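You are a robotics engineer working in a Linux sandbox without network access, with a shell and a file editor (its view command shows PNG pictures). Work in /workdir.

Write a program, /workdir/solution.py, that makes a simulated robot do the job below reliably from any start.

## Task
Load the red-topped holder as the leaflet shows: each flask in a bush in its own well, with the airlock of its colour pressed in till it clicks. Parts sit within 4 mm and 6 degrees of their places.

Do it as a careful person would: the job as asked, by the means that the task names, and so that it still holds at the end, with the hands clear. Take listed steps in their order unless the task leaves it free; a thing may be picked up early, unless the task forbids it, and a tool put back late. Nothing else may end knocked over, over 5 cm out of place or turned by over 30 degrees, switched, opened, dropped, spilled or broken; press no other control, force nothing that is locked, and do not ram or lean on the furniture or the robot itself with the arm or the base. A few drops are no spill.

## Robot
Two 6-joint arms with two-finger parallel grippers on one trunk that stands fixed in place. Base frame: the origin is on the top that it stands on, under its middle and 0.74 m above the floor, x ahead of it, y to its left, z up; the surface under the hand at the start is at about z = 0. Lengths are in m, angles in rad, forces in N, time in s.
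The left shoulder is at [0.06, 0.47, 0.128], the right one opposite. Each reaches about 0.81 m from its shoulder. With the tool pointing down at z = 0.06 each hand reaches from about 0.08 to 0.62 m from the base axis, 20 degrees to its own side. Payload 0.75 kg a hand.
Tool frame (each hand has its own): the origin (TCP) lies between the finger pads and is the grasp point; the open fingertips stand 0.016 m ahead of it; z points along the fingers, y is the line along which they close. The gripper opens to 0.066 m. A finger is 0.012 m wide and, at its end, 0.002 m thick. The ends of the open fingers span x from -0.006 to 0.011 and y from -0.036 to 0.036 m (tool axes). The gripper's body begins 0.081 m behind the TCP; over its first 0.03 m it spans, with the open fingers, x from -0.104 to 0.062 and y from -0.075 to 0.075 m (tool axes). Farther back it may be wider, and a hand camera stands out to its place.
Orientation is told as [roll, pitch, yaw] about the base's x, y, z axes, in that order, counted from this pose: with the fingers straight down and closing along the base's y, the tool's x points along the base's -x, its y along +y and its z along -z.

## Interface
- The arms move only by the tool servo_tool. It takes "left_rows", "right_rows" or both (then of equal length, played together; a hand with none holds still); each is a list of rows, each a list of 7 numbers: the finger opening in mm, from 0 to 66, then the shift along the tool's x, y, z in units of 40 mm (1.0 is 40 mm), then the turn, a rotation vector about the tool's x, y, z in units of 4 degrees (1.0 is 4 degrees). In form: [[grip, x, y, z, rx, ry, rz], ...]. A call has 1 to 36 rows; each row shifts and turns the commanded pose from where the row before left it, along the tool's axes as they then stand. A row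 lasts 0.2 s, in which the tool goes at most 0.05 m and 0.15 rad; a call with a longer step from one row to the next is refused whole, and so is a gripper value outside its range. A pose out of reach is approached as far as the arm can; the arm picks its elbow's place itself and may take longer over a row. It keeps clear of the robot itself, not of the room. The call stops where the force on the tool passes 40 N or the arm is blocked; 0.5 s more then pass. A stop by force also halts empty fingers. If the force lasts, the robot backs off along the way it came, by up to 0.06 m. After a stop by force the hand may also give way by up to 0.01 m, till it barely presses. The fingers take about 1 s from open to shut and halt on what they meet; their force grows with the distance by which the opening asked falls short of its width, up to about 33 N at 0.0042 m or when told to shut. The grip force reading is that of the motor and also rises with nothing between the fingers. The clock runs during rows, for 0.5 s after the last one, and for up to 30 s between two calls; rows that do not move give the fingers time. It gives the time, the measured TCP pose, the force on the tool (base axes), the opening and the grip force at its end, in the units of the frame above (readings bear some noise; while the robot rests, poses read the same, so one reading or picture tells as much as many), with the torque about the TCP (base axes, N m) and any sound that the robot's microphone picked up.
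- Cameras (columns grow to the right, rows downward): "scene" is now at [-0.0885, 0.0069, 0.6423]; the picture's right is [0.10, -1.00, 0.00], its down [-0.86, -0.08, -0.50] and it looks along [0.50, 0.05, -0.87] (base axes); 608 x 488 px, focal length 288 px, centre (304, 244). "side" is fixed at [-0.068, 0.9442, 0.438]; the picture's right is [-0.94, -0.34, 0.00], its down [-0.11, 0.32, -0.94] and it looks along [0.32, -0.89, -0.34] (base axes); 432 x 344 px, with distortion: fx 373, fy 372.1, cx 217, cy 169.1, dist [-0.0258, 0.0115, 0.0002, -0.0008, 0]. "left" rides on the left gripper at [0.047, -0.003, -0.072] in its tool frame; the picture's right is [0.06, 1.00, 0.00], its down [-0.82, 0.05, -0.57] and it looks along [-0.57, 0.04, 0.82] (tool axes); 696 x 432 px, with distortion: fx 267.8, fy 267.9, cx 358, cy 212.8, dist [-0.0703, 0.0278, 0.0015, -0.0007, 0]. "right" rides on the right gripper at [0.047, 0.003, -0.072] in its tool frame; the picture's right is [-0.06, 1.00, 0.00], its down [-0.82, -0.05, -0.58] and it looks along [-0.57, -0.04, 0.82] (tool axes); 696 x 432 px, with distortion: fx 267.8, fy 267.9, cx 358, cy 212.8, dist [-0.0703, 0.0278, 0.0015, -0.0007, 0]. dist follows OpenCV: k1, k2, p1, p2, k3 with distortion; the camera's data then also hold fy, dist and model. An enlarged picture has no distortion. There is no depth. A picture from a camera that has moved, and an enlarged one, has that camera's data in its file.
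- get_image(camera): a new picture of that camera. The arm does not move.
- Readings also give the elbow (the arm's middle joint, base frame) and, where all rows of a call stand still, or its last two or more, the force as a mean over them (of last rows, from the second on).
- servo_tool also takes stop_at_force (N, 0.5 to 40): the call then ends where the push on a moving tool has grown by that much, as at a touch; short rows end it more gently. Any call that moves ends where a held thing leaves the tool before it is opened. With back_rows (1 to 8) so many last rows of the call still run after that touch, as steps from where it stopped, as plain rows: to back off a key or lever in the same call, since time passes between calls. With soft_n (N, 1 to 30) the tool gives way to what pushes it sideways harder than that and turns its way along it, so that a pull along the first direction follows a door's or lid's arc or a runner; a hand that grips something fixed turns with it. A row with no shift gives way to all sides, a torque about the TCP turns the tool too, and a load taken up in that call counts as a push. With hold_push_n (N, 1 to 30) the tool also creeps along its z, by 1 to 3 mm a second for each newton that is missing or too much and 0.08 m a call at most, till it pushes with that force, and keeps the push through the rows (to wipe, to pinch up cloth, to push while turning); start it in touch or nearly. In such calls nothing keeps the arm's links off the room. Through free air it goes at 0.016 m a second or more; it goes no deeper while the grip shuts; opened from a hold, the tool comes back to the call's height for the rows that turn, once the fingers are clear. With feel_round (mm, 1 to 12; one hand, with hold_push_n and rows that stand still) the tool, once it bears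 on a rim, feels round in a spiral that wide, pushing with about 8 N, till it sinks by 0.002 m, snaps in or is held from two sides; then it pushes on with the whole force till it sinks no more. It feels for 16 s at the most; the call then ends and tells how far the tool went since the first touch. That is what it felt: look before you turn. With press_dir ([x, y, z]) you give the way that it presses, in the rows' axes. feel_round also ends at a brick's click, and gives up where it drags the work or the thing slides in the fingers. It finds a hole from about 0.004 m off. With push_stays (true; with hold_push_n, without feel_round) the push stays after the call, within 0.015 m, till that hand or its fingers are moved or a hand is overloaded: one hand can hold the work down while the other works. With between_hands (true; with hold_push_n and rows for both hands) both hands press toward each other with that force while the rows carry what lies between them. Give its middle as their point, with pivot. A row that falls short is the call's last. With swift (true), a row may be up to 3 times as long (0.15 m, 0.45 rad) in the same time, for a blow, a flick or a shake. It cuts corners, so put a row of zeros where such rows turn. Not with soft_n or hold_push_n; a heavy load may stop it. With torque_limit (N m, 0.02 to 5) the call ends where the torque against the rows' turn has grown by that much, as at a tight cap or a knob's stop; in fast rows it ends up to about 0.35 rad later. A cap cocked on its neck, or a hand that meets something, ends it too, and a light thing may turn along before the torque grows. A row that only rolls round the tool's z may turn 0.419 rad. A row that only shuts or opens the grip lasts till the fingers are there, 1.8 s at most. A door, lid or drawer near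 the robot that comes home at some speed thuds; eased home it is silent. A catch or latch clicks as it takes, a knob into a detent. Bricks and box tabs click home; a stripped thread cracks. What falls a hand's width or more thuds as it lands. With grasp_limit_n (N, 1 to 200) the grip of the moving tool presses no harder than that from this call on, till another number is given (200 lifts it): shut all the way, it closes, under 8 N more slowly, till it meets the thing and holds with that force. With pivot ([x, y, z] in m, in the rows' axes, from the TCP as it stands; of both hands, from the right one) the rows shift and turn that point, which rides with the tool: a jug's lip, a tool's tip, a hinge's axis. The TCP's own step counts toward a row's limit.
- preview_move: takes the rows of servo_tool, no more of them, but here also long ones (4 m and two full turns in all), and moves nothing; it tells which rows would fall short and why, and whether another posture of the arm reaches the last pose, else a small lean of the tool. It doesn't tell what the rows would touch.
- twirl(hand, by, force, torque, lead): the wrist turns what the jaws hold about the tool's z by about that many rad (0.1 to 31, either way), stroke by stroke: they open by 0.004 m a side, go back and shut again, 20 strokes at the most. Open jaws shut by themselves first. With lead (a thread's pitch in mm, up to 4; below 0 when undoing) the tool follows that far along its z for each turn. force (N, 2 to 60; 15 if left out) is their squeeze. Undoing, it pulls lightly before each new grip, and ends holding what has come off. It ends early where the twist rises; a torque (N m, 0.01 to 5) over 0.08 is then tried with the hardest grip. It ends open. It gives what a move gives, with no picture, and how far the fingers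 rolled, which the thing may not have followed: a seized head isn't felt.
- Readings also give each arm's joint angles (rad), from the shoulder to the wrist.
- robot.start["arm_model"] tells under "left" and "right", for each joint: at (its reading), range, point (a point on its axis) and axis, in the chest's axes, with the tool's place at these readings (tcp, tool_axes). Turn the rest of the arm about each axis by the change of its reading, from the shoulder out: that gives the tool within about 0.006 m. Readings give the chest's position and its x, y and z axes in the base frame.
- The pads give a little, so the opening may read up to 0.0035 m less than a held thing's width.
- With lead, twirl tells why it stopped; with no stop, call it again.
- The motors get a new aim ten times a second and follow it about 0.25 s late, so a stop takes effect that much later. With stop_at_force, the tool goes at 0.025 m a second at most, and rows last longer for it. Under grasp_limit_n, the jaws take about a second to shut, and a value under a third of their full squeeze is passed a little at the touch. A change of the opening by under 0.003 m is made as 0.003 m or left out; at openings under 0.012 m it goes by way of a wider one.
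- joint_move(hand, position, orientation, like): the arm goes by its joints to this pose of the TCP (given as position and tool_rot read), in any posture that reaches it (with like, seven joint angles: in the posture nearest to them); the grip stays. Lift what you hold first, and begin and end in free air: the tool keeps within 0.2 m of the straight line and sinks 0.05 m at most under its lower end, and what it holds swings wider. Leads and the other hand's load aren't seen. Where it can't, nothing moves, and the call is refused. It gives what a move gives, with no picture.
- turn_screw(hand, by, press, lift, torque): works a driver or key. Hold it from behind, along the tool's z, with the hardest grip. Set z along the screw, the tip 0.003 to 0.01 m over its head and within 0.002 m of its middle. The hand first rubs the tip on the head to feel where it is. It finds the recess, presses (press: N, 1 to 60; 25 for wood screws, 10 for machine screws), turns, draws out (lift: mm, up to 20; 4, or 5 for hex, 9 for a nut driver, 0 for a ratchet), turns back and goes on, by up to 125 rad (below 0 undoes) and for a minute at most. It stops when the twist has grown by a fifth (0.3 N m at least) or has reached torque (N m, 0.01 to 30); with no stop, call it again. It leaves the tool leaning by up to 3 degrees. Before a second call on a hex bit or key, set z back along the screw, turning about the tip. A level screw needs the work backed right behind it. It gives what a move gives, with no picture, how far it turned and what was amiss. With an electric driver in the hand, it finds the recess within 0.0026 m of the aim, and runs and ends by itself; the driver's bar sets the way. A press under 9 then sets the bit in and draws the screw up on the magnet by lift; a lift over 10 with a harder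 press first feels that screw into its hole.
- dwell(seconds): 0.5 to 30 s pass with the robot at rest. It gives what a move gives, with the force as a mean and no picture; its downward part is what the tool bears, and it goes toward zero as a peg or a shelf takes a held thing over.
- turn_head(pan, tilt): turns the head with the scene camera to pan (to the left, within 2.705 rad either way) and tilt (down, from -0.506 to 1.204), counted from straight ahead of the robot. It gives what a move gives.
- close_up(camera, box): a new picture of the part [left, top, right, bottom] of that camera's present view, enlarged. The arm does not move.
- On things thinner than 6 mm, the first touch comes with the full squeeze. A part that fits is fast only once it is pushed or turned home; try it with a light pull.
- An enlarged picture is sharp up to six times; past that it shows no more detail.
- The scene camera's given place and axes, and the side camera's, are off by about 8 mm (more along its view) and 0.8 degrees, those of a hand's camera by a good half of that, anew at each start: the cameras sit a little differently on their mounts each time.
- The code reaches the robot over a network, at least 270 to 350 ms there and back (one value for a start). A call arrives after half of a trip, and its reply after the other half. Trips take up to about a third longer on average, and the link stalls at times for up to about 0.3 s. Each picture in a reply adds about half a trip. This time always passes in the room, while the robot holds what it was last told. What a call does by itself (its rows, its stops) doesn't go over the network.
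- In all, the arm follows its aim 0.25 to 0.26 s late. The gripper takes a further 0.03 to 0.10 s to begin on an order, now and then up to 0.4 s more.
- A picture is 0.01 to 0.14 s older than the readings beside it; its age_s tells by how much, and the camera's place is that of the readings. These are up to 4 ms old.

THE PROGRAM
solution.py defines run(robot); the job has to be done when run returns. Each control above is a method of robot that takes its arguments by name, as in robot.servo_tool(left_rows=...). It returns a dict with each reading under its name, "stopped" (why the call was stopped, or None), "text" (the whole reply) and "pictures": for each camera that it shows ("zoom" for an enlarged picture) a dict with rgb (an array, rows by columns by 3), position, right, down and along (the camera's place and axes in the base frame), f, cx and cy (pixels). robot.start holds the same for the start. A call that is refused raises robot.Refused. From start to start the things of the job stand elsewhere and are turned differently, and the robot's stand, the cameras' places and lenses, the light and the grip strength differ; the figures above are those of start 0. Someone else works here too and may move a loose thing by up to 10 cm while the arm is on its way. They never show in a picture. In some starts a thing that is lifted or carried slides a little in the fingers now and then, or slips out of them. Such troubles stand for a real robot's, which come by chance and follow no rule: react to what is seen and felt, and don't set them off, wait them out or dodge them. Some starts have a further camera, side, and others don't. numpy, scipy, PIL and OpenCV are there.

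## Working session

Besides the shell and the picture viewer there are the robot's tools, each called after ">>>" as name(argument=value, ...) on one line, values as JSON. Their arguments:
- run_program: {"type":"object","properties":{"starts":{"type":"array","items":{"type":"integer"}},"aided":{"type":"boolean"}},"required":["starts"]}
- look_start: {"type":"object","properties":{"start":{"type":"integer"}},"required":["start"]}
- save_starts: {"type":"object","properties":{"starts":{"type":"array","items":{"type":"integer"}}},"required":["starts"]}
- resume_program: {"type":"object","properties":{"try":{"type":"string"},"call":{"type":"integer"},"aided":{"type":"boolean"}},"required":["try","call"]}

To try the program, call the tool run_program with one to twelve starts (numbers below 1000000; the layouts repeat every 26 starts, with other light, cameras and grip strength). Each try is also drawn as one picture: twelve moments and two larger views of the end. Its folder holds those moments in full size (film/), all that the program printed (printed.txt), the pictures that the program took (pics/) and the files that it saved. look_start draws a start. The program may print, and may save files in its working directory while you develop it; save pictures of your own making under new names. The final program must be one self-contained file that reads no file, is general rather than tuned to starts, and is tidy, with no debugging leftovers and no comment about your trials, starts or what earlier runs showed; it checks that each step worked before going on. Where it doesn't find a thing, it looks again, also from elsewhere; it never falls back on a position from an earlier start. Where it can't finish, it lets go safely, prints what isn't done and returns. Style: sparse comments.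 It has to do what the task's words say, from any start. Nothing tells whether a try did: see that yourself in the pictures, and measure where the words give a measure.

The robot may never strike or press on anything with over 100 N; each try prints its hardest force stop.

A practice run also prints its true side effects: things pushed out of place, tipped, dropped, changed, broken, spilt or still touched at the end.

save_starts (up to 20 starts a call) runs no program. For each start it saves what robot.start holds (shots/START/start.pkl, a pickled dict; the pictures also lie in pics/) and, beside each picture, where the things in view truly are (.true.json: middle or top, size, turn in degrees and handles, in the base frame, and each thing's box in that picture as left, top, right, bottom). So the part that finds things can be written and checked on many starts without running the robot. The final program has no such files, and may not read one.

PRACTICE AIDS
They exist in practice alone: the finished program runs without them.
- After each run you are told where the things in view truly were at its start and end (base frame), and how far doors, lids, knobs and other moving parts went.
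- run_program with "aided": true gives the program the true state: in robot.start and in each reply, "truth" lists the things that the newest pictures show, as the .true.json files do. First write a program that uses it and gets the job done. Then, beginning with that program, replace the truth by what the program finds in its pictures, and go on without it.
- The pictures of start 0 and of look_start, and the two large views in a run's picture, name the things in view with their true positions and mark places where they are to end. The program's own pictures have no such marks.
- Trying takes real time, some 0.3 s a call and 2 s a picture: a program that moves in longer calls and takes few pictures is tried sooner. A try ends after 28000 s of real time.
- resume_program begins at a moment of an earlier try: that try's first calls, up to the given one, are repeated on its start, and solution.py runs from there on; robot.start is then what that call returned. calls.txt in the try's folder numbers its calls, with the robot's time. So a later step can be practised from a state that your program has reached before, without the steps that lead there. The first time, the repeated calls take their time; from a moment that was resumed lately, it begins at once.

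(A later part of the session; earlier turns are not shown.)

View /workdir/tmp/a.png

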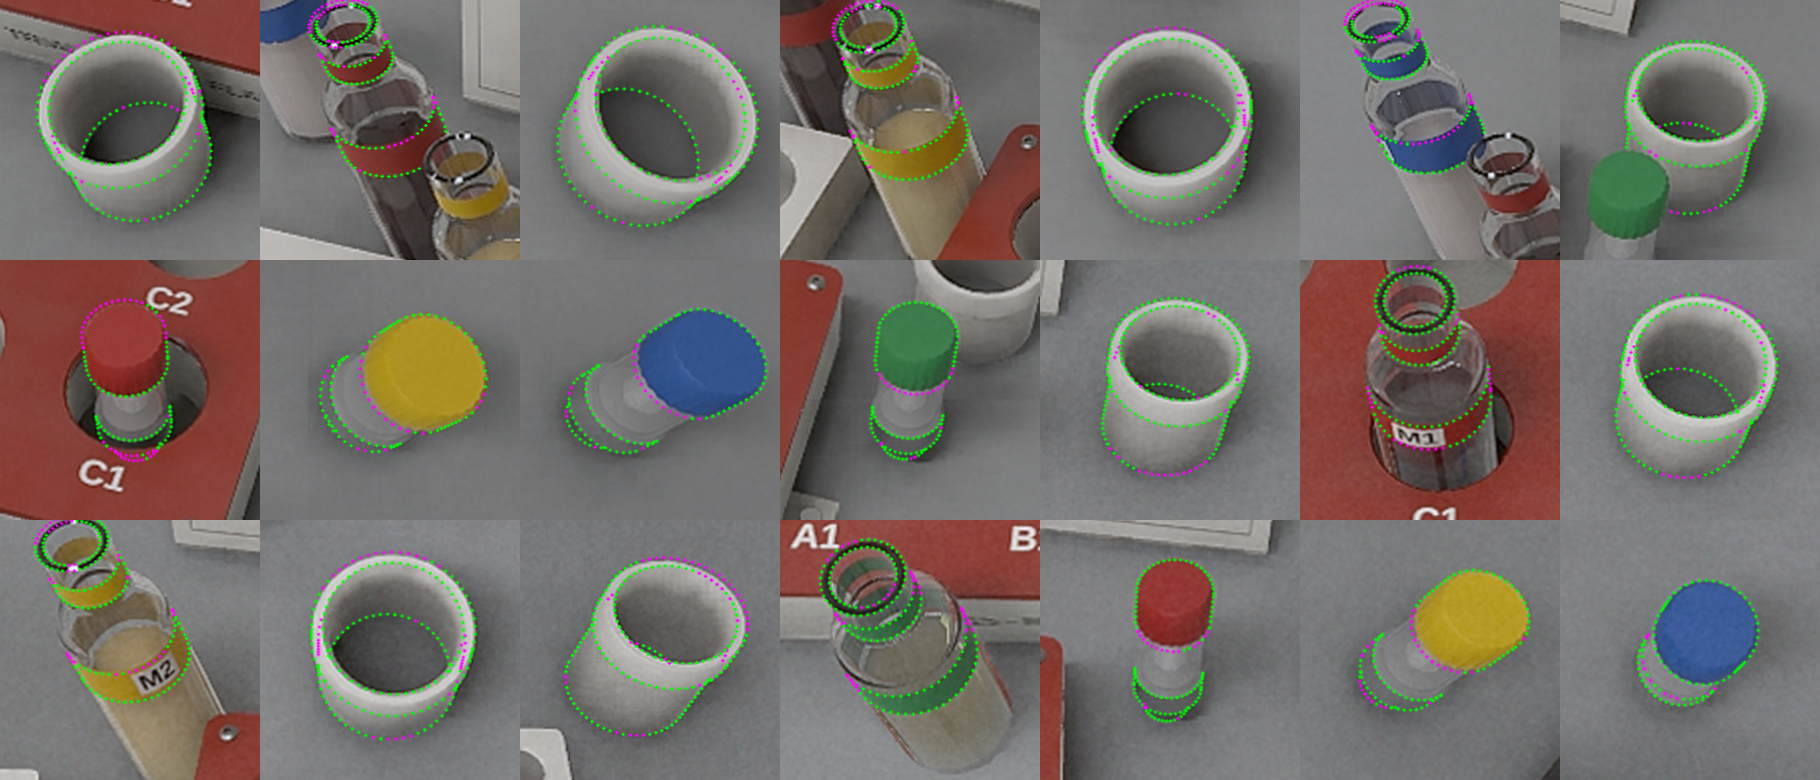

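```bash
cd /workdir && ls -la . src dev tmp runs && cat build.sh
```

```text
.:
total 52
drwxr-xr-x  9 agent agent 4096 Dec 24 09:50 .
drwxr-xr-x 22 root  root  4096 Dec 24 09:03 ..
-rwxr-xr-x  1 agent agent  175 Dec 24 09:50 build.sh
drwxr-xr-x  2 agent agent 4096 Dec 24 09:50 dev
drwxr-xr-x  2 agent agent 4096 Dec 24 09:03 pics
drwxr-xr-x  9 agent agent 4096 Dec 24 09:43 runs
drwxr-xr-x 42 agent agent 4096 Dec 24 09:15 shots
-rw-r--r--  1 agent agent 4367 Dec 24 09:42 solution.py
drwxr-xr-x  2 agent agent 4096 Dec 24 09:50 src
drwxr-xr-x  3 agent agent 4096 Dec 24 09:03 start0
drwxr-xr-x  2 agent agent 4096 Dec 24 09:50 tmp

dev:
total 104
drwxr-xr-x 2 agent agent  4096 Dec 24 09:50 .
drwxr-xr-x 9 agent agent  4096 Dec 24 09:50 ..
-rw-r--r-- 1 agent agent   653 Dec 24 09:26 a1.py
-rw-r--r-- 1 agent agent  1631 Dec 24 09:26 a2.py
-rw-r--r-- 1 agent agent   793 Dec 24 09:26 a3.py
-rw-r--r-- 1 agent agent  3454 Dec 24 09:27 a4.py
-rw-r--r-- 1 agent agent  2196 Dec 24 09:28 a5.py
-rw-r--r-- 1 agent agent   500 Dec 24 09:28 a6.py
-rw-r--r-- 1 agent agent   855 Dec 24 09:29 a7.py
-rw-r--r-- 1 agent agent  1302 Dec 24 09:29 a8.py
-rw-r--r-- 1 agent agent  1080 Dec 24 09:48 a9.py
-rw-r--r-- 1 agent agent  1039 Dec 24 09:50 b1.py
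-rw-r--r-- 1 agent agent  3429 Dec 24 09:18 base0.py
-rw-r--r-- 1 agent agent   853 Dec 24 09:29 cal1.py
-rw-r--r-- 1 agent agent  1450 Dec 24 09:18 e1.py
-rw-r--r-- 1 agent agent  3958 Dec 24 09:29 e2.py
-rw-r--r-- 1 agent agent  3994 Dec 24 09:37 e3.py
-rw-r--r-- 1 agent agent   938 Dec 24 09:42 e4.py
-rw-r--r-- 1 agent agent  1737 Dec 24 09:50 lab.py
-rw-r--r-- 1 agent agent  1922 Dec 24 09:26 off.py
-rw-r--r-- 1 agent agent 24066 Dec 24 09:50 sol.py

runs:
total 36
drwxr-xr-x 9 agent agent 4096 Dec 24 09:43 .
drwxr-xr-x 9 agent agent 4096 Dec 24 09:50 ..
drwxr-xr-x 4 agent agent 4096 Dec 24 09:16 003_start1
drwxr-xr-x 4 agent agent 4096 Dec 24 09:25 004_start1
drwxr-xr-x 4 agent agent 4096 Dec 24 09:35 005_start1
drwxr-xr-x 4 agent agent 4096 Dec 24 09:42 006_start1
drwxr-xr-x 4 agent agent 4096 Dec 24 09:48 007_start12
drwxr-xr-x 4 agent agent 4096 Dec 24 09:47 007_start22
drwxr-xr-x 4 agent agent 4096 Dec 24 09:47 007_start4

src:
total 40
drwxr-xr-x 2 agent agent  4096 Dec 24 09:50 .
drwxr-xr-x 9 agent agent  4096 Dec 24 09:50 ..
-rw-r--r-- 1 agent agent  4927 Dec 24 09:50 10_geometry.py
-rw-r--r-- 1 agent agent  9004 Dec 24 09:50 20_shapes.py
-rw-r--r-- 1 agent agent 10135 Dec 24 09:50 30_vision.py

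tmp:
total 5308
drwxr-xr-x 2 agent agent    4096 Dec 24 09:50 .
drwxr-xr-x 9 agent agent    4096 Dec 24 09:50 ..
-rw-r--r-- 1 agent agent 1803646 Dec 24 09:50 a.png
-rw-r--r-- 1 agent agent     176 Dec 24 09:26 adj1.npy
-rw-r--r-- 1 agent agent 3584772 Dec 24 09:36 b.png
-rw-r--r-- 1 agent agent     770 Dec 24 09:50 cams.pkl
-rw-r--r-- 1 agent agent     620 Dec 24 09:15 mont.py
-rw-r--r-- 1 agent agent   17186 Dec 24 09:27 pnp1.pkl
#!/bin/bash
cd /workdir; cat src/*.py > dev/sol.py
if [ "$1" = final ]; then cp dev/sol.py solution.py; elif [ "$1" = dev ]; then cat dev/sol.py dev/wrap.py > solution.py; fi
```

```bash
cd /workdir && cat src/10_geometry.py src/20_shapes.py
```

```text
"""Loads the red-topped holder as its leaflet shows: bushes, then flasks, then airlocks."""
from collections import namedtuple
from itertools import product

import cv2
import numpy as np
from scipy.ndimage import gaussian_filter1d
from scipy.optimize import least_squares, linear_sum_assignment
from scipy.spatial.transform import Rotation

MM = 0.001
DEG = np.pi / 180
X, Y, Z = np.eye(3)
norm = np.linalg.norm


class Retry(Exception):
    """A step did not work out; the scene has to be looked at again."""


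class GiveUp(Exception):
    """The job cannot be finished."""


# ---------------------------------------------------------------- geometry

def shift(p):
    p = np.asarray(p, float)
    T = np.tile(np.eye(4), p.shape[:-1] + (1, 1))
    T[..., :3, 3] = p
    return T


def turn(axis, angle):
    angle = np.asarray(angle, float)
    i, j = (('xyz'.index(axis) + k) % 3 for k in (1, 2))
    T = np.tile(np.eye(4), angle.shape + (1, 1))
    T[..., i, i] = T[..., j, j] = np.cos(angle)
    T[..., j, i], T[..., i, j] = np.sin(angle), -np.sin(angle)
    return T


def rigid(v):
    """The pose for a shift v[:3] and a rotation vector v[3:]."""
    T = shift(v[:3])
    T[:3, :3] = Rotation.from_rotvec(v[3:]).as_matrix()
    return T


def unrigid(T):
    return np.concatenate([T[..., :3, 3], Rotation.from_matrix(T[..., :3, :3]).as_rotvec()], -1)


inv = np.linalg.inv


def apply(T, points):
    if np.ndim(points) == 1:
        return T[..., :3, :3] @ points + T[..., :3, 3]
    return points @ np.swapaxes(T[..., :3, :3], -1, -2) + T[..., None, :3, 3]


def unit(v):
    return v / (norm(v, axis=-1, keepdims=True) + 1e-12)


def lean(T):
    return np.arccos(np.clip(T[..., 2, 2], -1, 1))


def aligned(T, axis, foot):
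    """T turned the shortest way till its z lies along the axis, and set at the foot."""
    cross = np.cross(T[:3, 2], axis)
    out = rigid(np.r_[0, 0, 0, unit(cross) * np.arctan2(norm(cross), T[:3, 2] @ axis)]) @ T
    out[:3, 3] = foot
    return out


def grid(*axes):
    return np.stack(np.meshgrid(*axes, indexing='ij'), -1).reshape(-1, len(axes))


# ---------------------------------------------------------------- the robot's build

SHOULDER = {'left': np.array([0.06, 0.47, 0.128]), 'right': np.array([0.06, -0.47, 0.128])}
UPPER_ARM, FOREARM, HAND = np.array([0.05955, 0, 0.3]), 0.3, 0.1997
JOINT_LOW = np.array([-2.6, -1.6, 0.62, -1.5, 0.3, -2.9])
JOINT_HIGH = np.array([2.6, 1.12, 2.85, 1.5, 2.1, 2.9])
DOWN = turn('y', np.pi)
PAD = 5 * MM * Z
WIDE_OPEN = 66


def arm_frames(side, q):
    """Elbow, wrist and tool frames at the joint angles q."""
    q = np.moveaxis(q, -1, 0)
    elbow = shift(SHOULDER[side]) @ turn('z', q[0]) @ turn('y', q[1]) @ shift(UPPER_ARM) @ turn('y', q[2])
    wrist = elbow @ shift(FOREARM * Z) @ turn('z', q[3]) @ turn('y', q[4])
    return elbow, wrist, wrist @ turn('z', q[5]) @ shift(HAND * Z)


def arm_angles(side, T):
    """Joint angles for a tool pose; out of reach, the elbow comes out straight."""
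    w = apply(T, -HAND * Z) - SHOULDER[side]
    upper, crank = norm(UPPER_ARM), np.arctan2(UPPER_ARM[0], UPPER_ARM[2])
    bend = np.arccos(np.clip(((w * w).sum(-1) - upper ** 2 - FOREARM ** 2) / (2 * upper * FOREARM), -1, 1))
    waist = np.arctan2(w[..., 1], w[..., 0])
    pitch = np.arctan2(norm(w[..., :2], axis=-1), w[..., 2]) - np.arctan2(
        FOREARM * np.sin(bend), upper + FOREARM * np.cos(bend))
    M = turn('y', -pitch - bend) @ turn('z', -waist) @ T
    return np.stack([waist, pitch - crank, bend + crank, np.arctan2(M[..., 1, 2], M[..., 0, 2]), lean(M),
                     np.arctan2(M[..., 2, 1], -M[..., 2, 0])], -1)


def reachable(q, slack=0.0):
    return ((q > JOINT_LOW - slack) & (q < JOINT_HIGH + slack)).all(-1)


def wedge(front, back, step):
    """Surface points of a block between two sections (z, x0, x1, y0, y1), given in mm."""
    front, back = np.array(front, float), np.array(back, float)
    count = lambda a, b: int(abs(a - b) / step) + 2
    points = []
    for z, x0, x1, y0, y1 in np.linspace(front, back, count(front[0], back[0])):
        layer = grid(np.linspace(x0, x1, count(x0, x1)), np.linspace(y0, y1, count(y0, y1)), [z])
        points.append(layer[np.isin(layer[:, 0], (x0, x1)) | np.isin(layer[:, 1], (y0, y1)) | (z == front[0])])
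    return np.vstack(points) * MM


FINGER = [wedge((16, -6, 6, 0, 2), (-2, -7, 12, 0, 8), 7),
          wedge((-2, -7, 12, 0, 8), (-46, -16, 24, 2, 25), 12),
          wedge((-46, -16, 30, 2, 27), (-81, -22, 30, 2, 27), 18)]
PALM = [wedge((-81, -30, 30, -75, 75), (-115, -30, 30, -75, 75), 18),
        wedge((-66, 38, 68, -14, 14), (-98, 30, 68, -14, 14), 17),
        wedge((-92, -106, -58, -23, 23), (-135, -106, -30, -23, 23), 24),
        wedge((-115, -35, 30, -30, 30), (-215, -35, 35, -35, 35), 36)]


def gripper_pieces(opening):
    return [(piece + opening * MM / 2 * Y) * [1, sign, 1] for piece in FINGER for sign in (1, -1)] + PALM


# ---------------------------------------------------------------- the things' shapes

BRIGHT, DARK, PAINT, ANY = range(4)
HUES = {'red': 2, 'yellow': 44, 'green': 135, 'blue': 220}

# Edge samples: where, along what, toward which side the cue holds, and the cue.
Contour = namedtuple('Contour', 'point tangent inward cue')

# Turned parts, in mm from the foot. Solids and opaque pieces are (from, to, radius).
Kind = namedtuple('Kind', 'name edges solids opaque hollow mark hold width seat')
BUSH = Kind('bush',
            edges=[('drum', 38, 50, 29.8, BRIGHT), ('drum', 0, 38, 27.2, BRIGHT),
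                   ('ring', 50, 50, 25.5, DARK), ('ring', 0, 0, 24.2, DARK)],
            solids=[(0, 38, 27.2), (38, 50, 30)], opaque=[(1, 49, 26), (39, 49, 29)], hollow=True,
            mark=(44, 29.8), hold=44, width=60, seat=8)
FLASK = Kind('flask',
             edges=[('band', 59.5, 77.5, 23.2, PAINT), ('band', 107, 117, 14.2, PAINT),
                    ('ring', 127.5, 127.5, 13.9, DARK), ('ring', 127.5, 127.5, 11.0, BRIGHT)],
             solids=[(0, 92, 23), (92, 102, 20), (102, 128, 14.2)], opaque=[(3, 77, 22)], hollow=False,
             mark=(68.5, 23.2), hold=119, width=28, seat=6)
AIRLOCK = Kind('airlock',
               edges=[('drum', 60, 79, 15.8, PAINT), ('band', 14, 26, 15, ANY), ('drum', 1.5, 14, 10, ANY)],
               solids=[(0, 14, 10), (14, 60, 15), (60, 79, 16)], opaque=[(60.5, 78.5, 15), (14.5, 25.5, 14.4)],
               hollow=False, mark=(69.5, 0), hold=69, width=32, seat=120)


def samples(point, tangent, inward, cue):
    return Contour(point, np.broadcast_to(tangent, point.shape), np.broadcast_to(inward, point.shape),
                   np.full(len(point), cue))


def joined(contours):
    return Contour(*(np.concatenate(column) for column in zip(*contours)))


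def chosen(contour, keep):
    return Contour(*(column[keep] for column in contour))


def line(a, b, inward, cue, step):
    count = max(int(norm(b - a) / step), 2)
    return samples(a + np.outer((np.arange(count) + 0.5) / count, b - a), unit(b - a), inward, cue)


def circle(count):
    angle = np.arange(count) * 2 * np.pi / count
    c, s = np.cos(angle), np.sin(angle)
    return np.stack([c, s, 0 * c], 1), np.stack([-s, c, 0 * c], 1)


def rectangle(middle, half, cue, step, trim):
    return [line(middle + out * half[k] - along * (half[1 - k] - trim),
                 middle + out * half[k] + along * (half[1 - k] - trim), -out, cue, step)
            for k, out, along in ((0, X, Y), (0, -X, Y), (1, Y, X), (1, -Y, X))]


def box_distance(points, middle, half):
    d = np.abs(points - middle) - half
    return norm(np.maximum(d, 0), axis=-1) + np.minimum(d.max(-1), 0)


def drum_distance(radial, height, low, high, radius):
    a, b = radial - radius, np.maximum(low - height, height - high)
    return np.hypot(np.maximum(a, 0), np.maximum(b, 0)) + np.minimum(np.maximum(a, b), 0)


class Body:
    """A rigid thing at the pose T, with edges that a camera can find."""
    colour = 'red'

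    def __init__(self, T):
        self.T = T

    @property
    def foot(self):
        return self.T[:3, 3]

    def mark(self, eye):
        return self.foot

    def contour(self, eye):
        c, R = self.edges(apply(inv(self.T), eye)), self.T[:3, :3]
        return Contour(apply(self.T, c.point), c.tangent @ R.T, c.inward @ R.T, c.cue)


class Part(Body):
    def __init__(self, kind, colour, T=None):
        super().__init__(T)
        self.kind, self.colour = kind, colour
        self.height = kind.solids[-1][1] * MM

    def __str__(self):
        return f'{self.colour} {self.kind.name}' if self.colour else self.kind.name

    def at(self, T):
        return Part(self.kind, self.colour, T)

    @property
    def axis(self):
        return self.T[:3, 2]

    @property
    def top(self):
        return self.foot + self.axis * self.height

    @property
    def middle(self):
        return self.foot + self.axis * self.height / 2

    @property
    def handle(self):
        return self.foot + self.axis * self.kind.hold * MM

    @property
    def lowest(self):
        up, out = self.axis[2], norm(self.axis[:2])
        return self.foot[2] + MM * min(h * up - r * out for *ends, r in self.kind.solids for h in ends)

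    def mark(self, eye):
        """A point amid the part's most telling patch, as seen from the eye."""
        height, radius = self.kind.mark
        toward = unit(np.cross(self.axis, np.cross(eye - self.foot, self.axis)))
        return self.foot + (self.axis * height + toward * radius) * MM

    def edges(self, eye):
        away = max(norm(eye[:2]), 1e-6)
        toward = np.r_[eye[:2] / away, 0]
        out = []
        for form, low, high, radius, cue in self.kind.edges:
            radial, tangent = circle(int(radius * 1.4) + 20)
            low, high, radius = low * MM, high * MM, radius * MM
            if form == 'ring':
                out.append(samples(radial * radius + low * Z, tangent, -radial, cue))
                continue
            near = radial @ eye > radius
            for height, inward in ((low, Z), (high, -Z)):
                rim = radial * radius + height * Z
                if form == 'drum' and (height - eye[2]) * inward[2] > 0:
                    out.append(samples(rim[~near], tangent[~near], -radial[~near], cue))
                else:
                    out.append(samples(rim[near], tangent[near], inward, cue))
            if away > 1.2 * radius:
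                c = radius / away
                for s in np.sqrt(1 - c * c) * np.array([1, -1]):
                    side = c * toward + s * np.array([-toward[1], toward[0], 0])
                    out.append(line(side * radius + low * Z, side * radius + high * Z, -side, cue, 3 * MM))
        contour = joined(out)
        return chosen(contour, ~self.covers(contour.point, eye, self.kind.opaque))

    def covers(self, points, eye, pieces):
        """Which points these pieces hide from the eye, all in the part's own frame."""
        ray = unit(eye - points)
        a = (ray[:, :2] ** 2).sum(1) + 1e-12
        b = (ray[:, :2] * points[:, :2]).sum(1)
        hidden = np.zeros(len(points), bool)
        for low, high, radius in np.array(pieces) * MM:
            square = b * b - a * ((points[:, :2] ** 2).sum(1) - radius ** 2)
            t = (-b + np.outer([-1, 1], np.sqrt(np.maximum(square, 0)))) / a
            h = points[:, 2] + np.maximum(t, 0) * ray[:, 2]
            if self.kind.hollow:
                hidden |= (square > 0) & ((t > 0) & (h > low) & (h < high)).any(0)
            else:
                hidden |= (square > 0) & (t[1] > 0) & (h.max(0) > low) & (h.min(0) < high)
        return hidden

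    def hides(self, points, eye):
        own = inv(self.T)
        return self.covers(apply(own, points), apply(own, eye), self.kind.solids)

    def distance(self, points):
        d = points - self.foot
        height = d @ self.axis
        radial = np.sqrt(np.maximum((d * d).sum(-1) - height ** 2, 0))
        return np.min([drum_distance(radial, height, *piece) for piece in np.array(self.kind.solids) * MM], 0)

    def skin(self):
        radial = circle(12)[0]
        return np.vstack([radial * r + h * Z for low, high, r in self.kind.solids
                          for h in np.linspace(low, high, (high - low) // 25 + 2)]) * MM


class Holder(Body):
    half = np.array([100.3, 135.3]) * MM
    height, plate, bore = 44.8 * MM, 2 * MM, 28 * MM
    bores = grid([-34.6, 50.4], [85, 0, -85], [0]) * MM

    def well(self, k):
        return apply(self.T, self.bores[k])

    def mark(self, eye):
        return apply(self.T, self.height * Z)

    def edges(self, eye):
        radial, tangent = circle(28)
        contour = joined(rectangle(self.height * Z, self.half, PAINT, 8 * MM, 12 * MM) + [
            samples(bore + self.height * Z + radial * self.bore, tangent, radial, PAINT) for bore in self.bores])
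        contour.point[((eye - contour.point) * contour.inward).sum(1) < 0, 2] -= self.plate
        return contour

    def distance(self, points):
        return box_distance(apply(inv(self.T), points), 0, np.r_[self.half, self.height])


class Rack(Body):
    """One of the white blocks with four holes; they are only in the way."""
    sizes = [(77.5, 77.5, 32, 39.5, 24.3), (51, 51, 32, 30.5, 11)]

    def __init__(self, size, T=None):
        super().__init__(T)
        self.size = size
        self.half = np.array(size[:2]) * MM
        self.height, self.pitch, self.bore = np.array(size[2:]) * MM

    def at(self, T):
        return Rack(self.size, T)

    def mark(self, eye):
        return apply(self.T, self.height * Z)

    def edges(self, eye):
        radial, tangent = circle(16)
        holes = grid([-self.pitch, self.pitch], [-self.pitch, self.pitch], [self.height])
        return joined(rectangle(self.height * Z, self.half, BRIGHT, 8 * MM, 6 * MM) + [
            samples(hole + radial * self.bore, tangent, radial, BRIGHT) for hole in holes])

    distance = Holder.distance
```

```bash
cd /workdir && cat src/30_vision.py dev/lab.py dev/b1.py dev/base0.py
```

```text
# ---------------------------------------------------------------- vision

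def paint(rgb, colour):
    """How fully each pixel shows that paint, from 0 to about 0.8."""
    if colour is None:
        return np.zeros(rgb.shape[:-1], np.float32)
    r, g, b = np.moveaxis(rgb, -1, 0)
    off = np.abs((np.degrees(np.arctan2(1.732 * (g - b), 2 * r - g - b)) - HUES[colour] + 180) % 360 - 180)
    top = np.maximum(np.maximum(r, g), b)
    spread = 12 if colour in ('red', 'yellow') else 22
    return (top - np.minimum(np.minimum(r, g), b)) / (top + 10) * np.clip(2 - off / spread, 0, 1)


def camera_pose(picture):
    u, _, v = np.linalg.svd(np.stack([picture['right'], picture['down'], picture['along']], 1))
    T = shift(picture['position'])
    T[:3, :3] = u @ v
    return T


class View(Body):
    """A colour-balanced picture with its camera."""

    def __init__(self, picture, T):
        super().__init__(T)
        rgb = picture['rgb'].astype(np.float32)
        some = rgb[::4, ::4].reshape(-1, 3)
        grey = some[(some.min(1) > 0.65 * some.max(1)) & (some.min(1) > 40)]
        if len(grey) > 100:
            rgb /= np.median(grey / grey.mean(1, keepdims=True), 0)
        self.rgb = rgb
        self.f = np.array([picture['f'], picture.get('fy', picture['f'])])
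        self.centre = np.array([picture['cx'], picture['cy']]) - 0.5
        self.dist = np.array(picture.get('dist', np.zeros(5)), float)
        self.open = np.ones(rgb.shape[:2], np.uint8)
        self.parts = []

    def project(self, points):
        local = (points - self.foot) @ self.T[:3, :3]
        x, y = np.moveaxis(np.clip(local[..., :2] / np.maximum(local[..., 2:], MM), -2.5, 2.5), -1, 0)
        k1, k2, p1, p2, k3 = self.dist
        r = x * x + y * y
        g = 1 + r * (k1 + r * (k2 + r * k3))
        return np.stack([x * g + 2 * p1 * x * y + p2 * (r + 2 * x * x),
                         y * g + 2 * p2 * x * y + p1 * (r + 2 * y * y)], -1) * self.f + self.centre

    def ray(self, pixel):
        flat = cv2.undistortPoints(((pixel - self.centre) / self.f).reshape(1, 1, 2), np.eye(3), self.dist)
        return unit(self.T[:3, :3] @ np.r_[flat.ravel(), 1])

    def at_height(self, pixel, z):
        ray = self.ray(pixel)
        return self.foot + ray * (z - self.foot[2]) / min(ray[2], -0.05)

    def scale(self, point):
        """Pixels to a millimetre at that point."""
        return self.f[0] * MM / max((point - self.foot) @ self.T[:3, 2], 0.03)

    def colours(self, pixels):
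        pixels = pixels.astype(np.float32)
        return cv2.remap(self.rgb, pixels[..., 0], pixels[..., 1], cv2.INTER_LINEAR, borderMode=cv2.BORDER_REPLICATE)

    def shows(self, points, own=None):
        pixels = np.rint(self.project(points)).astype(int)
        inner = np.clip(pixels, 4, np.array(self.open.shape[::-1]) - 5)
        seen = (inner == pixels).all(1) & (self.open[inner[:, 1], inner[:, 0]] > 0)
        for part in self.parts:
            if part is not own and seen.any():
                reach = (part.height / 2 + 30 * MM) / MM * 1.5 * self.scale(part.middle)
                if norm(pixels[seen] - self.project(part.middle), axis=1).min() < reach:
                    seen &= ~part.hides(points, self.foot)
        return seen

    def blank(self, pieces, margin):
        for piece in pieces:
            piece = piece[(piece - self.foot) @ self.T[:3, 2] > 10 * MM]
            if len(piece) > 2:
                hull = cv2.convexHull(self.project(piece).astype(np.int32))
                cv2.fillConvexPoly(self.open, hull, 0)
                cv2.polylines(self.open, [hull], True, 0, 2 * margin + 1)

    def outline(self, body):
        """The body's visible edge samples, their pixels and outward normals, and the share that is visible."""
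        contour = body.contour(self.foot)
        seen = self.shows(contour.point, body)
        contour = chosen(contour, seen)
        pixel, ahead, inside = self.project(
            contour.point + 0.2 * MM * np.stack([0 * contour.point, contour.tangent, contour.inward]))
        normal = unit((ahead - pixel)[:, ::-1] * [1, -1])
        normal *= np.where(((inside - pixel) * normal).sum(1) > 0, -1, 1)[:, None]
        return contour, pixel, normal, seen.mean()


Edges = namedtuple('Edges', 'point pixel normal offset weight cue masked share')


def find_edges(view, body, reach):
    """For each edge sample, the best fitting edge in the picture within so many pixels along its normal."""
    contour, pixel, normal, share = view.outline(body)
    if not len(pixel):
        none = np.zeros(0)
        return Edges(contour.point, pixel, normal, none, none, none, none > 0, 0.0)
    steps = np.arange(-int(2 * reach) - 6, int(2 * reach) + 7) / 2
    across = pixel[:, None] + steps[:, None] * normal[:, None]
    along = (normal[:, ::-1] * [1, -1])[:, None]
    rgb = sum(view.colours(across + k * along) for k in (-1.2, 0, 1.2)) / 3
    slope = gaussian_filter1d(rgb, 1.5, axis=1, order=1) * 2
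    size, rise = norm(slope, axis=2) / 1.732, slope.mean(2)
    painted = paint(rgb, body.colour)
    inner, outer = np.roll(painted, 4, 1), np.roll(painted, -4, 1)
    cue = contour.cue[:, None]
    gate = np.select([cue == BRIGHT, cue == DARK, cue == PAINT],
                     [rise < 0, rise > 0, np.clip((inner - outer) / 0.1 - 0.5, 0, 1) * (inner > 0.22)], 1)
    strength = gate * size / (rgb.mean(2) + 25)
    peak = (size >= np.roll(size, 1, 1)) & (size > np.roll(size, -1, 1)) & (np.abs(steps) <= reach + 0.5)
    merit = peak * strength / (strength + 0.05) * np.exp(-0.7 * (steps / reach) ** 2)
    rows, best = np.arange(len(pixel)), np.clip(merit.argmax(1), 1, len(steps) - 2)
    a, b, c = (size[rows, best + k] for k in (-1, 0, 1))
    offset = steps[best] + np.clip(0.25 * (a - c) / np.minimum(a - 2 * b + c, -1e-6), -0.25, 0.25)
    weight = np.clip((peak * strength)[rows, best] / 0.015 - 0.6, 0, 1)
    middle = len(steps) // 2
    masked = (contour.cue == PAINT) & (np.minimum(inner, outer)[:, middle] > 0.4)
    return Edges(contour.point, pixel, normal, offset, weight, contour.cue, masked, share)


def agreement(view, body):
    """The share of the body's visible outline that the picture bears out."""
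    tolerance = np.clip(0.8 * view.scale(body.mark(view.foot)), 1.1, 2.0)
    edges = find_edges(view, body, 1.5 * tolerance)
    say = np.where(edges.cue == ANY, 0.4, 1.0) * np.where(edges.masked, 0.3, 1.0)
    return (say * edges.weight * (np.abs(edges.offset) < tolerance)).sum() / max(say.sum(), 20)


def refine(pairs, free, reaches=(5, 3, 2, 2)):
    """Moves the free bodies and views till the outlines lie on the pictures' edges.

    pairs lists (view, body); free maps a body or view to (frame, six spreads of its pose in that frame).
    Gives the information matrix that the pictures supply.
    """
    nodes = list(free)
    first = [node.T for node in nodes]
    stiffness = np.diag(np.concatenate([1 / np.maximum(free[node][1], 1e-6) ** 2 for node in nodes]))
    state = np.zeros(6 * len(nodes))
    for reach in reaches:
        rows, offsets, weights = [], [], []
        for view, body in pairs:
            edges = find_edges(view, body, reach)
            moved = view.project(edges.point[:, None] + 0.1 * MM * np.eye(3)) - edges.pixel[:, None]
            pull = (moved * edges.normal[:, None]).sum(2) / (0.1 * MM)
            row = np.zeros((len(pull), len(nodes), 6))
            for node, sign in ((body, 1), (view, -1)):
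                if node in free:
                    frame = free[node][0]
                    local = pull @ frame[:3, :3]
                    row[:, nodes.index(node)] = sign * np.c_[local, np.cross(apply(inv(frame), edges.point), local)]
            rows.append(row.reshape(len(pull), len(state)))
            offsets.append(edges.offset)
            weights.append(edges.weight)
        J, offset, weight = np.vstack(rows), np.concatenate(offsets), np.concatenate(weights)
        step = np.zeros(len(state))
        for width in reach * np.array([0.7, 0.5, 0.35, 0.3, 0.3]):
            trust = weight / (1 + ((offset - J @ step) / width) ** 2)
            information = J.T @ (trust[:, None] * J)
            step = np.linalg.solve(information + stiffness, J.T @ (trust * offset) - stiffness @ state)
        state += step
        for node, T, change in zip(nodes, first, state.reshape(-1, 6)):
            node.T = free[node][0] @ rigid(change) @ inv(free[node][0]) @ T
    return information


def spreads(flat, up, tilt, spin=0.0):
    return np.array([flat * MM, flat * MM, up * MM, tilt * DEG, tilt * DEG, spin * DEG])


def slide(view, bodies, seeds, blur):
    """Slides each body's outline so that its mark visits the seed pixels; gives its best score and seed."""
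    outlines = [view.outline(body) for body in bodies]
    offsets = [np.rint(o[1] - view.project(body.mark(view.foot))).astype(int) for o, body in zip(outlines, bodies)]
    pad = max(np.abs(o).max(initial=0) for o in offsets) + int(3 * blur) + 2
    corner, size = seeds.min(0) - pad, np.ptp(seeds, axis=0) + 2 * pad + 1
    rgb = view.colours(corner + np.stack(np.meshgrid(np.arange(size[0]), np.arange(size[1])), -1))
    fields = []
    for image, floor in ((np.log(rgb.mean(2) + 25), 0.02), (paint(rgb, bodies[0].colour), 0.025)):
        gradient = np.stack(np.gradient(cv2.GaussianBlur(image, (0, 0), blur))[::-1]) * blur
        fields.append((gradient / np.sqrt((gradient ** 2).sum(0) + floor ** 2)).reshape(2, -1))
    gx, gy = np.concatenate(fields, 1)
    results = []
    for (contour, _, normal, _), offset in zip(outlines, offsets):
        index = ((seeds - corner) @ [1, size[0]])[:, None] + offset @ [1, size[0]] + (contour.cue == PAINT) * size.prod()
        normal = (normal * np.where(contour.cue == DARK, 1, -1)[:, None]).astype(np.float32)
        match = gx[index] * normal[:, 0] + gy[index] * normal[:, 1]
        either = contour.cue == ANY
        match[:, either] = np.abs(match[:, either])
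        say = np.where(either, 0.5, 1.0)
        score = np.maximum(match, 0) ** 2 @ say / max(say.sum(), 30)
        results.append((score.max(), seeds[score.argmax()]))
    return results
import sys,glob,json,pickle,time
sys.path.insert(0,'/workdir/dev')
from off import loadpic,truth,mont
from sol import *
import sol
np.set_printoptions(precision=2,suppress=True,linewidth=200)
KIND={'bush':BUSH,'flask':FLASK,'airlock':AIRLOCK}
def tpart(t):
    w=t['name'].split();p=Part(KIND[w[-1]],None if w[-1]=='bush' else w[0]);p.T=shift(np.array(t['centre'][:2]+[t['foot_top_z'][0]]));p.t=t;return p
def stitch(base,tiles,k=3):
    rgb=cv2.resize(base['rgb'],None,fx=k,fy=k,interpolation=cv2.INTER_CUBIC);d=dict(base,f=base['f']*k,cx=base['cx']*k,cy=base['cy']*k,rgb=rgb)
    for t in tiles:
        s=d['f']/t['f'];A=np.array([[s,0,d['cx']-.5-s*(t['cx']-.5)],[0,s,d['cy']-.5-s*(t['cy']-.5)]])
        cv2.warpAffine(t['rgb'],A,rgb.shape[1::-1],rgb,cv2.INTER_CUBIC,cv2.BORDER_TRANSPARENT)
    return d
def canvas(v,k=1,g=.75): return np.ascontiguousarray(cv2.resize((255*np.clip(v.rgb/255,0,1)**g).astype(np.uint8)[:,:,::-1],None,fx=k,fy=k,interpolation=cv2.INTER_CUBIC))
def draw(im,v,b,k=1):
    e=find_edges(v,b,2)
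    for u,o,w in zip(e.pixel,e.offset,e.weight):
        cv2.circle(im,tuple(np.rint(((u+.5)*k-.5)*4).astype(int).tolist()),4 if k>1 else 3,(0,255,0) if abs(o)<1.2 and w>.5 else (255,0,255),-1,cv2.LINE_AA,2)
def crop(v,bs,p,half=75,k=2):
    im=canvas(v,k)
    for b in bs:draw(im,v,b,k)
    return cv2.getRectSubPix(im,(int(2*half*k),int(2*half*k)),tuple((v.project(p)*k).tolist()))
def mosaics():
    for s,run in ((1,'004'),(4,'007'),(12,'007'),(22,'007')):
        D=f'/workdir/runs/{run}_start{s}/pics/'
        yield s,stitch(loadpic(sorted(glob.glob(D+'*scene.png'))[-1]),[loadpic(f) for f in sorted(glob.glob(D+'*zoom.png'))[:6]]+([loadpic('/workdir/runs/003_start1/pics/001_zoom.png')] if s==1 else []))
from lab import *
out=[];CAMS={}
for s,d in mosaics():
    v=View(d,camera_pose(d));P=[tpart(t) for t in truth(s) if t['name']!='leaflet' and t['tilt']==0]
    U=[];t0=time.time()
    for p in P:
        u=v.project(p.mark(v.foot));sc,seed=slide(v,[p],np.rint(u).astype(int)+grid(*[np.arange(-44,45,2)]*2),1.6)[0];U.append(seed);p.sc=sc
    M=np.array([p.mark(v.foot) for p in P]);T0=v.T
    def f(x): v.T=T0@rigid(x);return (v.project(M)-U).ravel()
    r=least_squares(f,np.zeros(6),loss='soft_l1');f(r.x)
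    refine([(v,p) for p in P],{v:(v.T,spreads(10,10,1,1))});v.parts=P;CAMS[s]=v.T
    print(s,unrigid(inv(T0)@v.T)*1e3,time.time()-t0)
    for p in P:
        p0=p.middle;refine([(v,p)],{p:(shift(p.foot),spreads(5,.1,3))})
        print('  %-15s'%p,'%.2f %.2f'%(p.sc,agreement(v,p)),(p.middle-p0)[:2]*1e3,'tilt away %.1f'%np.degrees(p.axis[:2]@unit((p.foot-v.foot)[:2])),'%.1f'%np.degrees(lean(p.T)))
        if s in(4,22):out.append(crop(v,[p],p.middle,65))
pickle.dump(CAMS,open('tmp/cams.pkl','wb'))
mont(out[:21],7,'tmp/a.png')
import numpy as np, cv2, pickle, time
from scipy.spatial.transform import Rotation as Rot
R0=np.diag([-1.,1,-1])
def rz(a): c,s=np.cos(a),np.sin(a); return np.array([[c,-s,0],[s,c,0],[0,0,1.]])
def ry(a): c,s=np.cos(a),np.sin(a); return np.array([[c,0,s],[0,1.,0],[-s,0,c]])
def rx(a): c,s=np.cos(a),np.sin(a); return np.array([[1.,0,0],[0,c,-s],[0,s,c]])
SH={'left':np.array([.06,.47,.128]),'right':np.array([.06,-.47,.128])}
UP=np.array([.05955,0,.3]);L1=np.linalg.norm(UP);B0=np.arctan2(.05955,.3);L2=.3;L3=.1997
def fk(side,q):
    A=rz(q[0]);B=A@ry(q[1]);C=B@ry(q[2]);R=C@rz(q[3])@ry(q[4])@rz(q[5])
    return SH[side]+B@UP+C[:,2]*L2+R[:,2]*L3,R
def ik(side,p,R):
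    w=p-R[:,2]*L3-SH[side];d=np.linalg.norm(w)
    if d>.592 or d<.12: return None
    a=np.arctan2(w[1],w[0]);el=np.arccos((d*d-L1*L1-L2*L2)/(2*L1*L2))
    b=np.arctan2(np.hypot(w[0],w[1]),w[2])-np.arctan2(L2*np.sin(el),L1+L2*np.cos(el))-B0
    c=el+B0
    M=(rz(a)@ry(b+c)).T@R
    e=np.arccos(np.clip(M[2,2],-1,1));dd=np.arctan2(M[1,2],M[0,2]);f=np.arctan2(M[2,1],-M[2,0])
    q=np.array([a,b,c,dd,e,f])
    if not(-1.75<b<1.15 and c<3.0 and e<2.12 and abs(f)<2.9 and abs(dd)<1.5): return None
    return q
def jq(side,r):
    q=np.array(r[side+'_joint angles'])[[0,1,3,4,5,6]]
    return q*np.array([-1,1,1,-1,1,-1]) if side=='left' else q
def pose(side,r): return np.array(r[side+'_position']),Rot.from_euler('xyz',r[side+'_tool_rot']).as_matrix()@R0
def tool(head,tilt): return rz(head)@ry(-tilt)@R0
LOG=[]
class Bot:
    def __init__(s,robot):
        s.robot=robot;s.r=robot.start;s.cmd={k:pose(k,s.r) for k in SH};s.grip={k:66 for k in SH};s.n=0
    def call(s,name,**k):
        r=getattr(s.robot,name)(**k);s.n+=1
        if 'left_position' in r: s.r=r
        s.truth=r.get('truth')
        LOG.append(dict(n=s.n,name=name,args=k,wall=time.time(),cmd=dict(s.cmd),last={a:b for a,b in s.r.items() if a not in('pictures','truth')},r={a:b for a,b in r.items() if a!='pictures'}))
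        return r
    def rows(s,side,poses,step=.04,turn=.13):
        p,R=s.cmd[side];rows=[]
        for p1,R1 in poses:
            rv=Rot.from_matrix(R.T@R1).as_rotvec();n=int(max(1,np.ceil(np.linalg.norm(p1-p)/step),np.ceil(np.linalg.norm(rv)/turn)))
            dp=(p1-p)/n;dR=Rot.from_rotvec(rv/n).as_matrix()
            for i in range(n):
                rows.append([float(s.grip[side]),*map(float,R.T@dp/.04),*map(float,np.degrees(rv/n)/4)]);R=R@dR
            p=p1
        s.cmd[side]=(p,R);return rows
    def move(s,side,poses,step=.04,turn=.13,still=0,**k):
        rows=s.rows(side,poses,step,turn)+[[float(s.grip[side]),0,0,0,0,0,0]]*still
        for i in range(0,len(rows),36):
            r=s.call('servo_tool',**{side+'_rows':rows[i:i+36]},**k)
            if r['stopped']: print('STOP',r['stopped']);break
        return r
    def jmove(s,side,q1,**k):
        q0=ik(side,*s.cmd[side])
        if q0 is None:q0=jq(side,s.r)
        n=int(np.abs(q1-q0).max()/.1)+1
        return s.move(side,[fk(side,q0+(q1-q0)*(i+1)/n) for i in range(n)],**k)
    def setgrip(s,side,g,n=2,**k):
        s.grip[side]=g;return s.call('servo_tool',**{side+'_rows':[[g,0,0,0,0,0,0]]*n},**k)
    def err(s,side):
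        p,R=pose(side,s.r);c,Rc=s.cmd[side]
        return np.round((p-c)*1000,1),np.round(np.degrees(Rot.from_matrix(R@Rc.T).as_rotvec()),2),s.r[side+'_ft_force']
def run(robot):
    try: main(Bot(robot))
    finally: pickle.dump(LOG,open('log.pkl','wb'))
```

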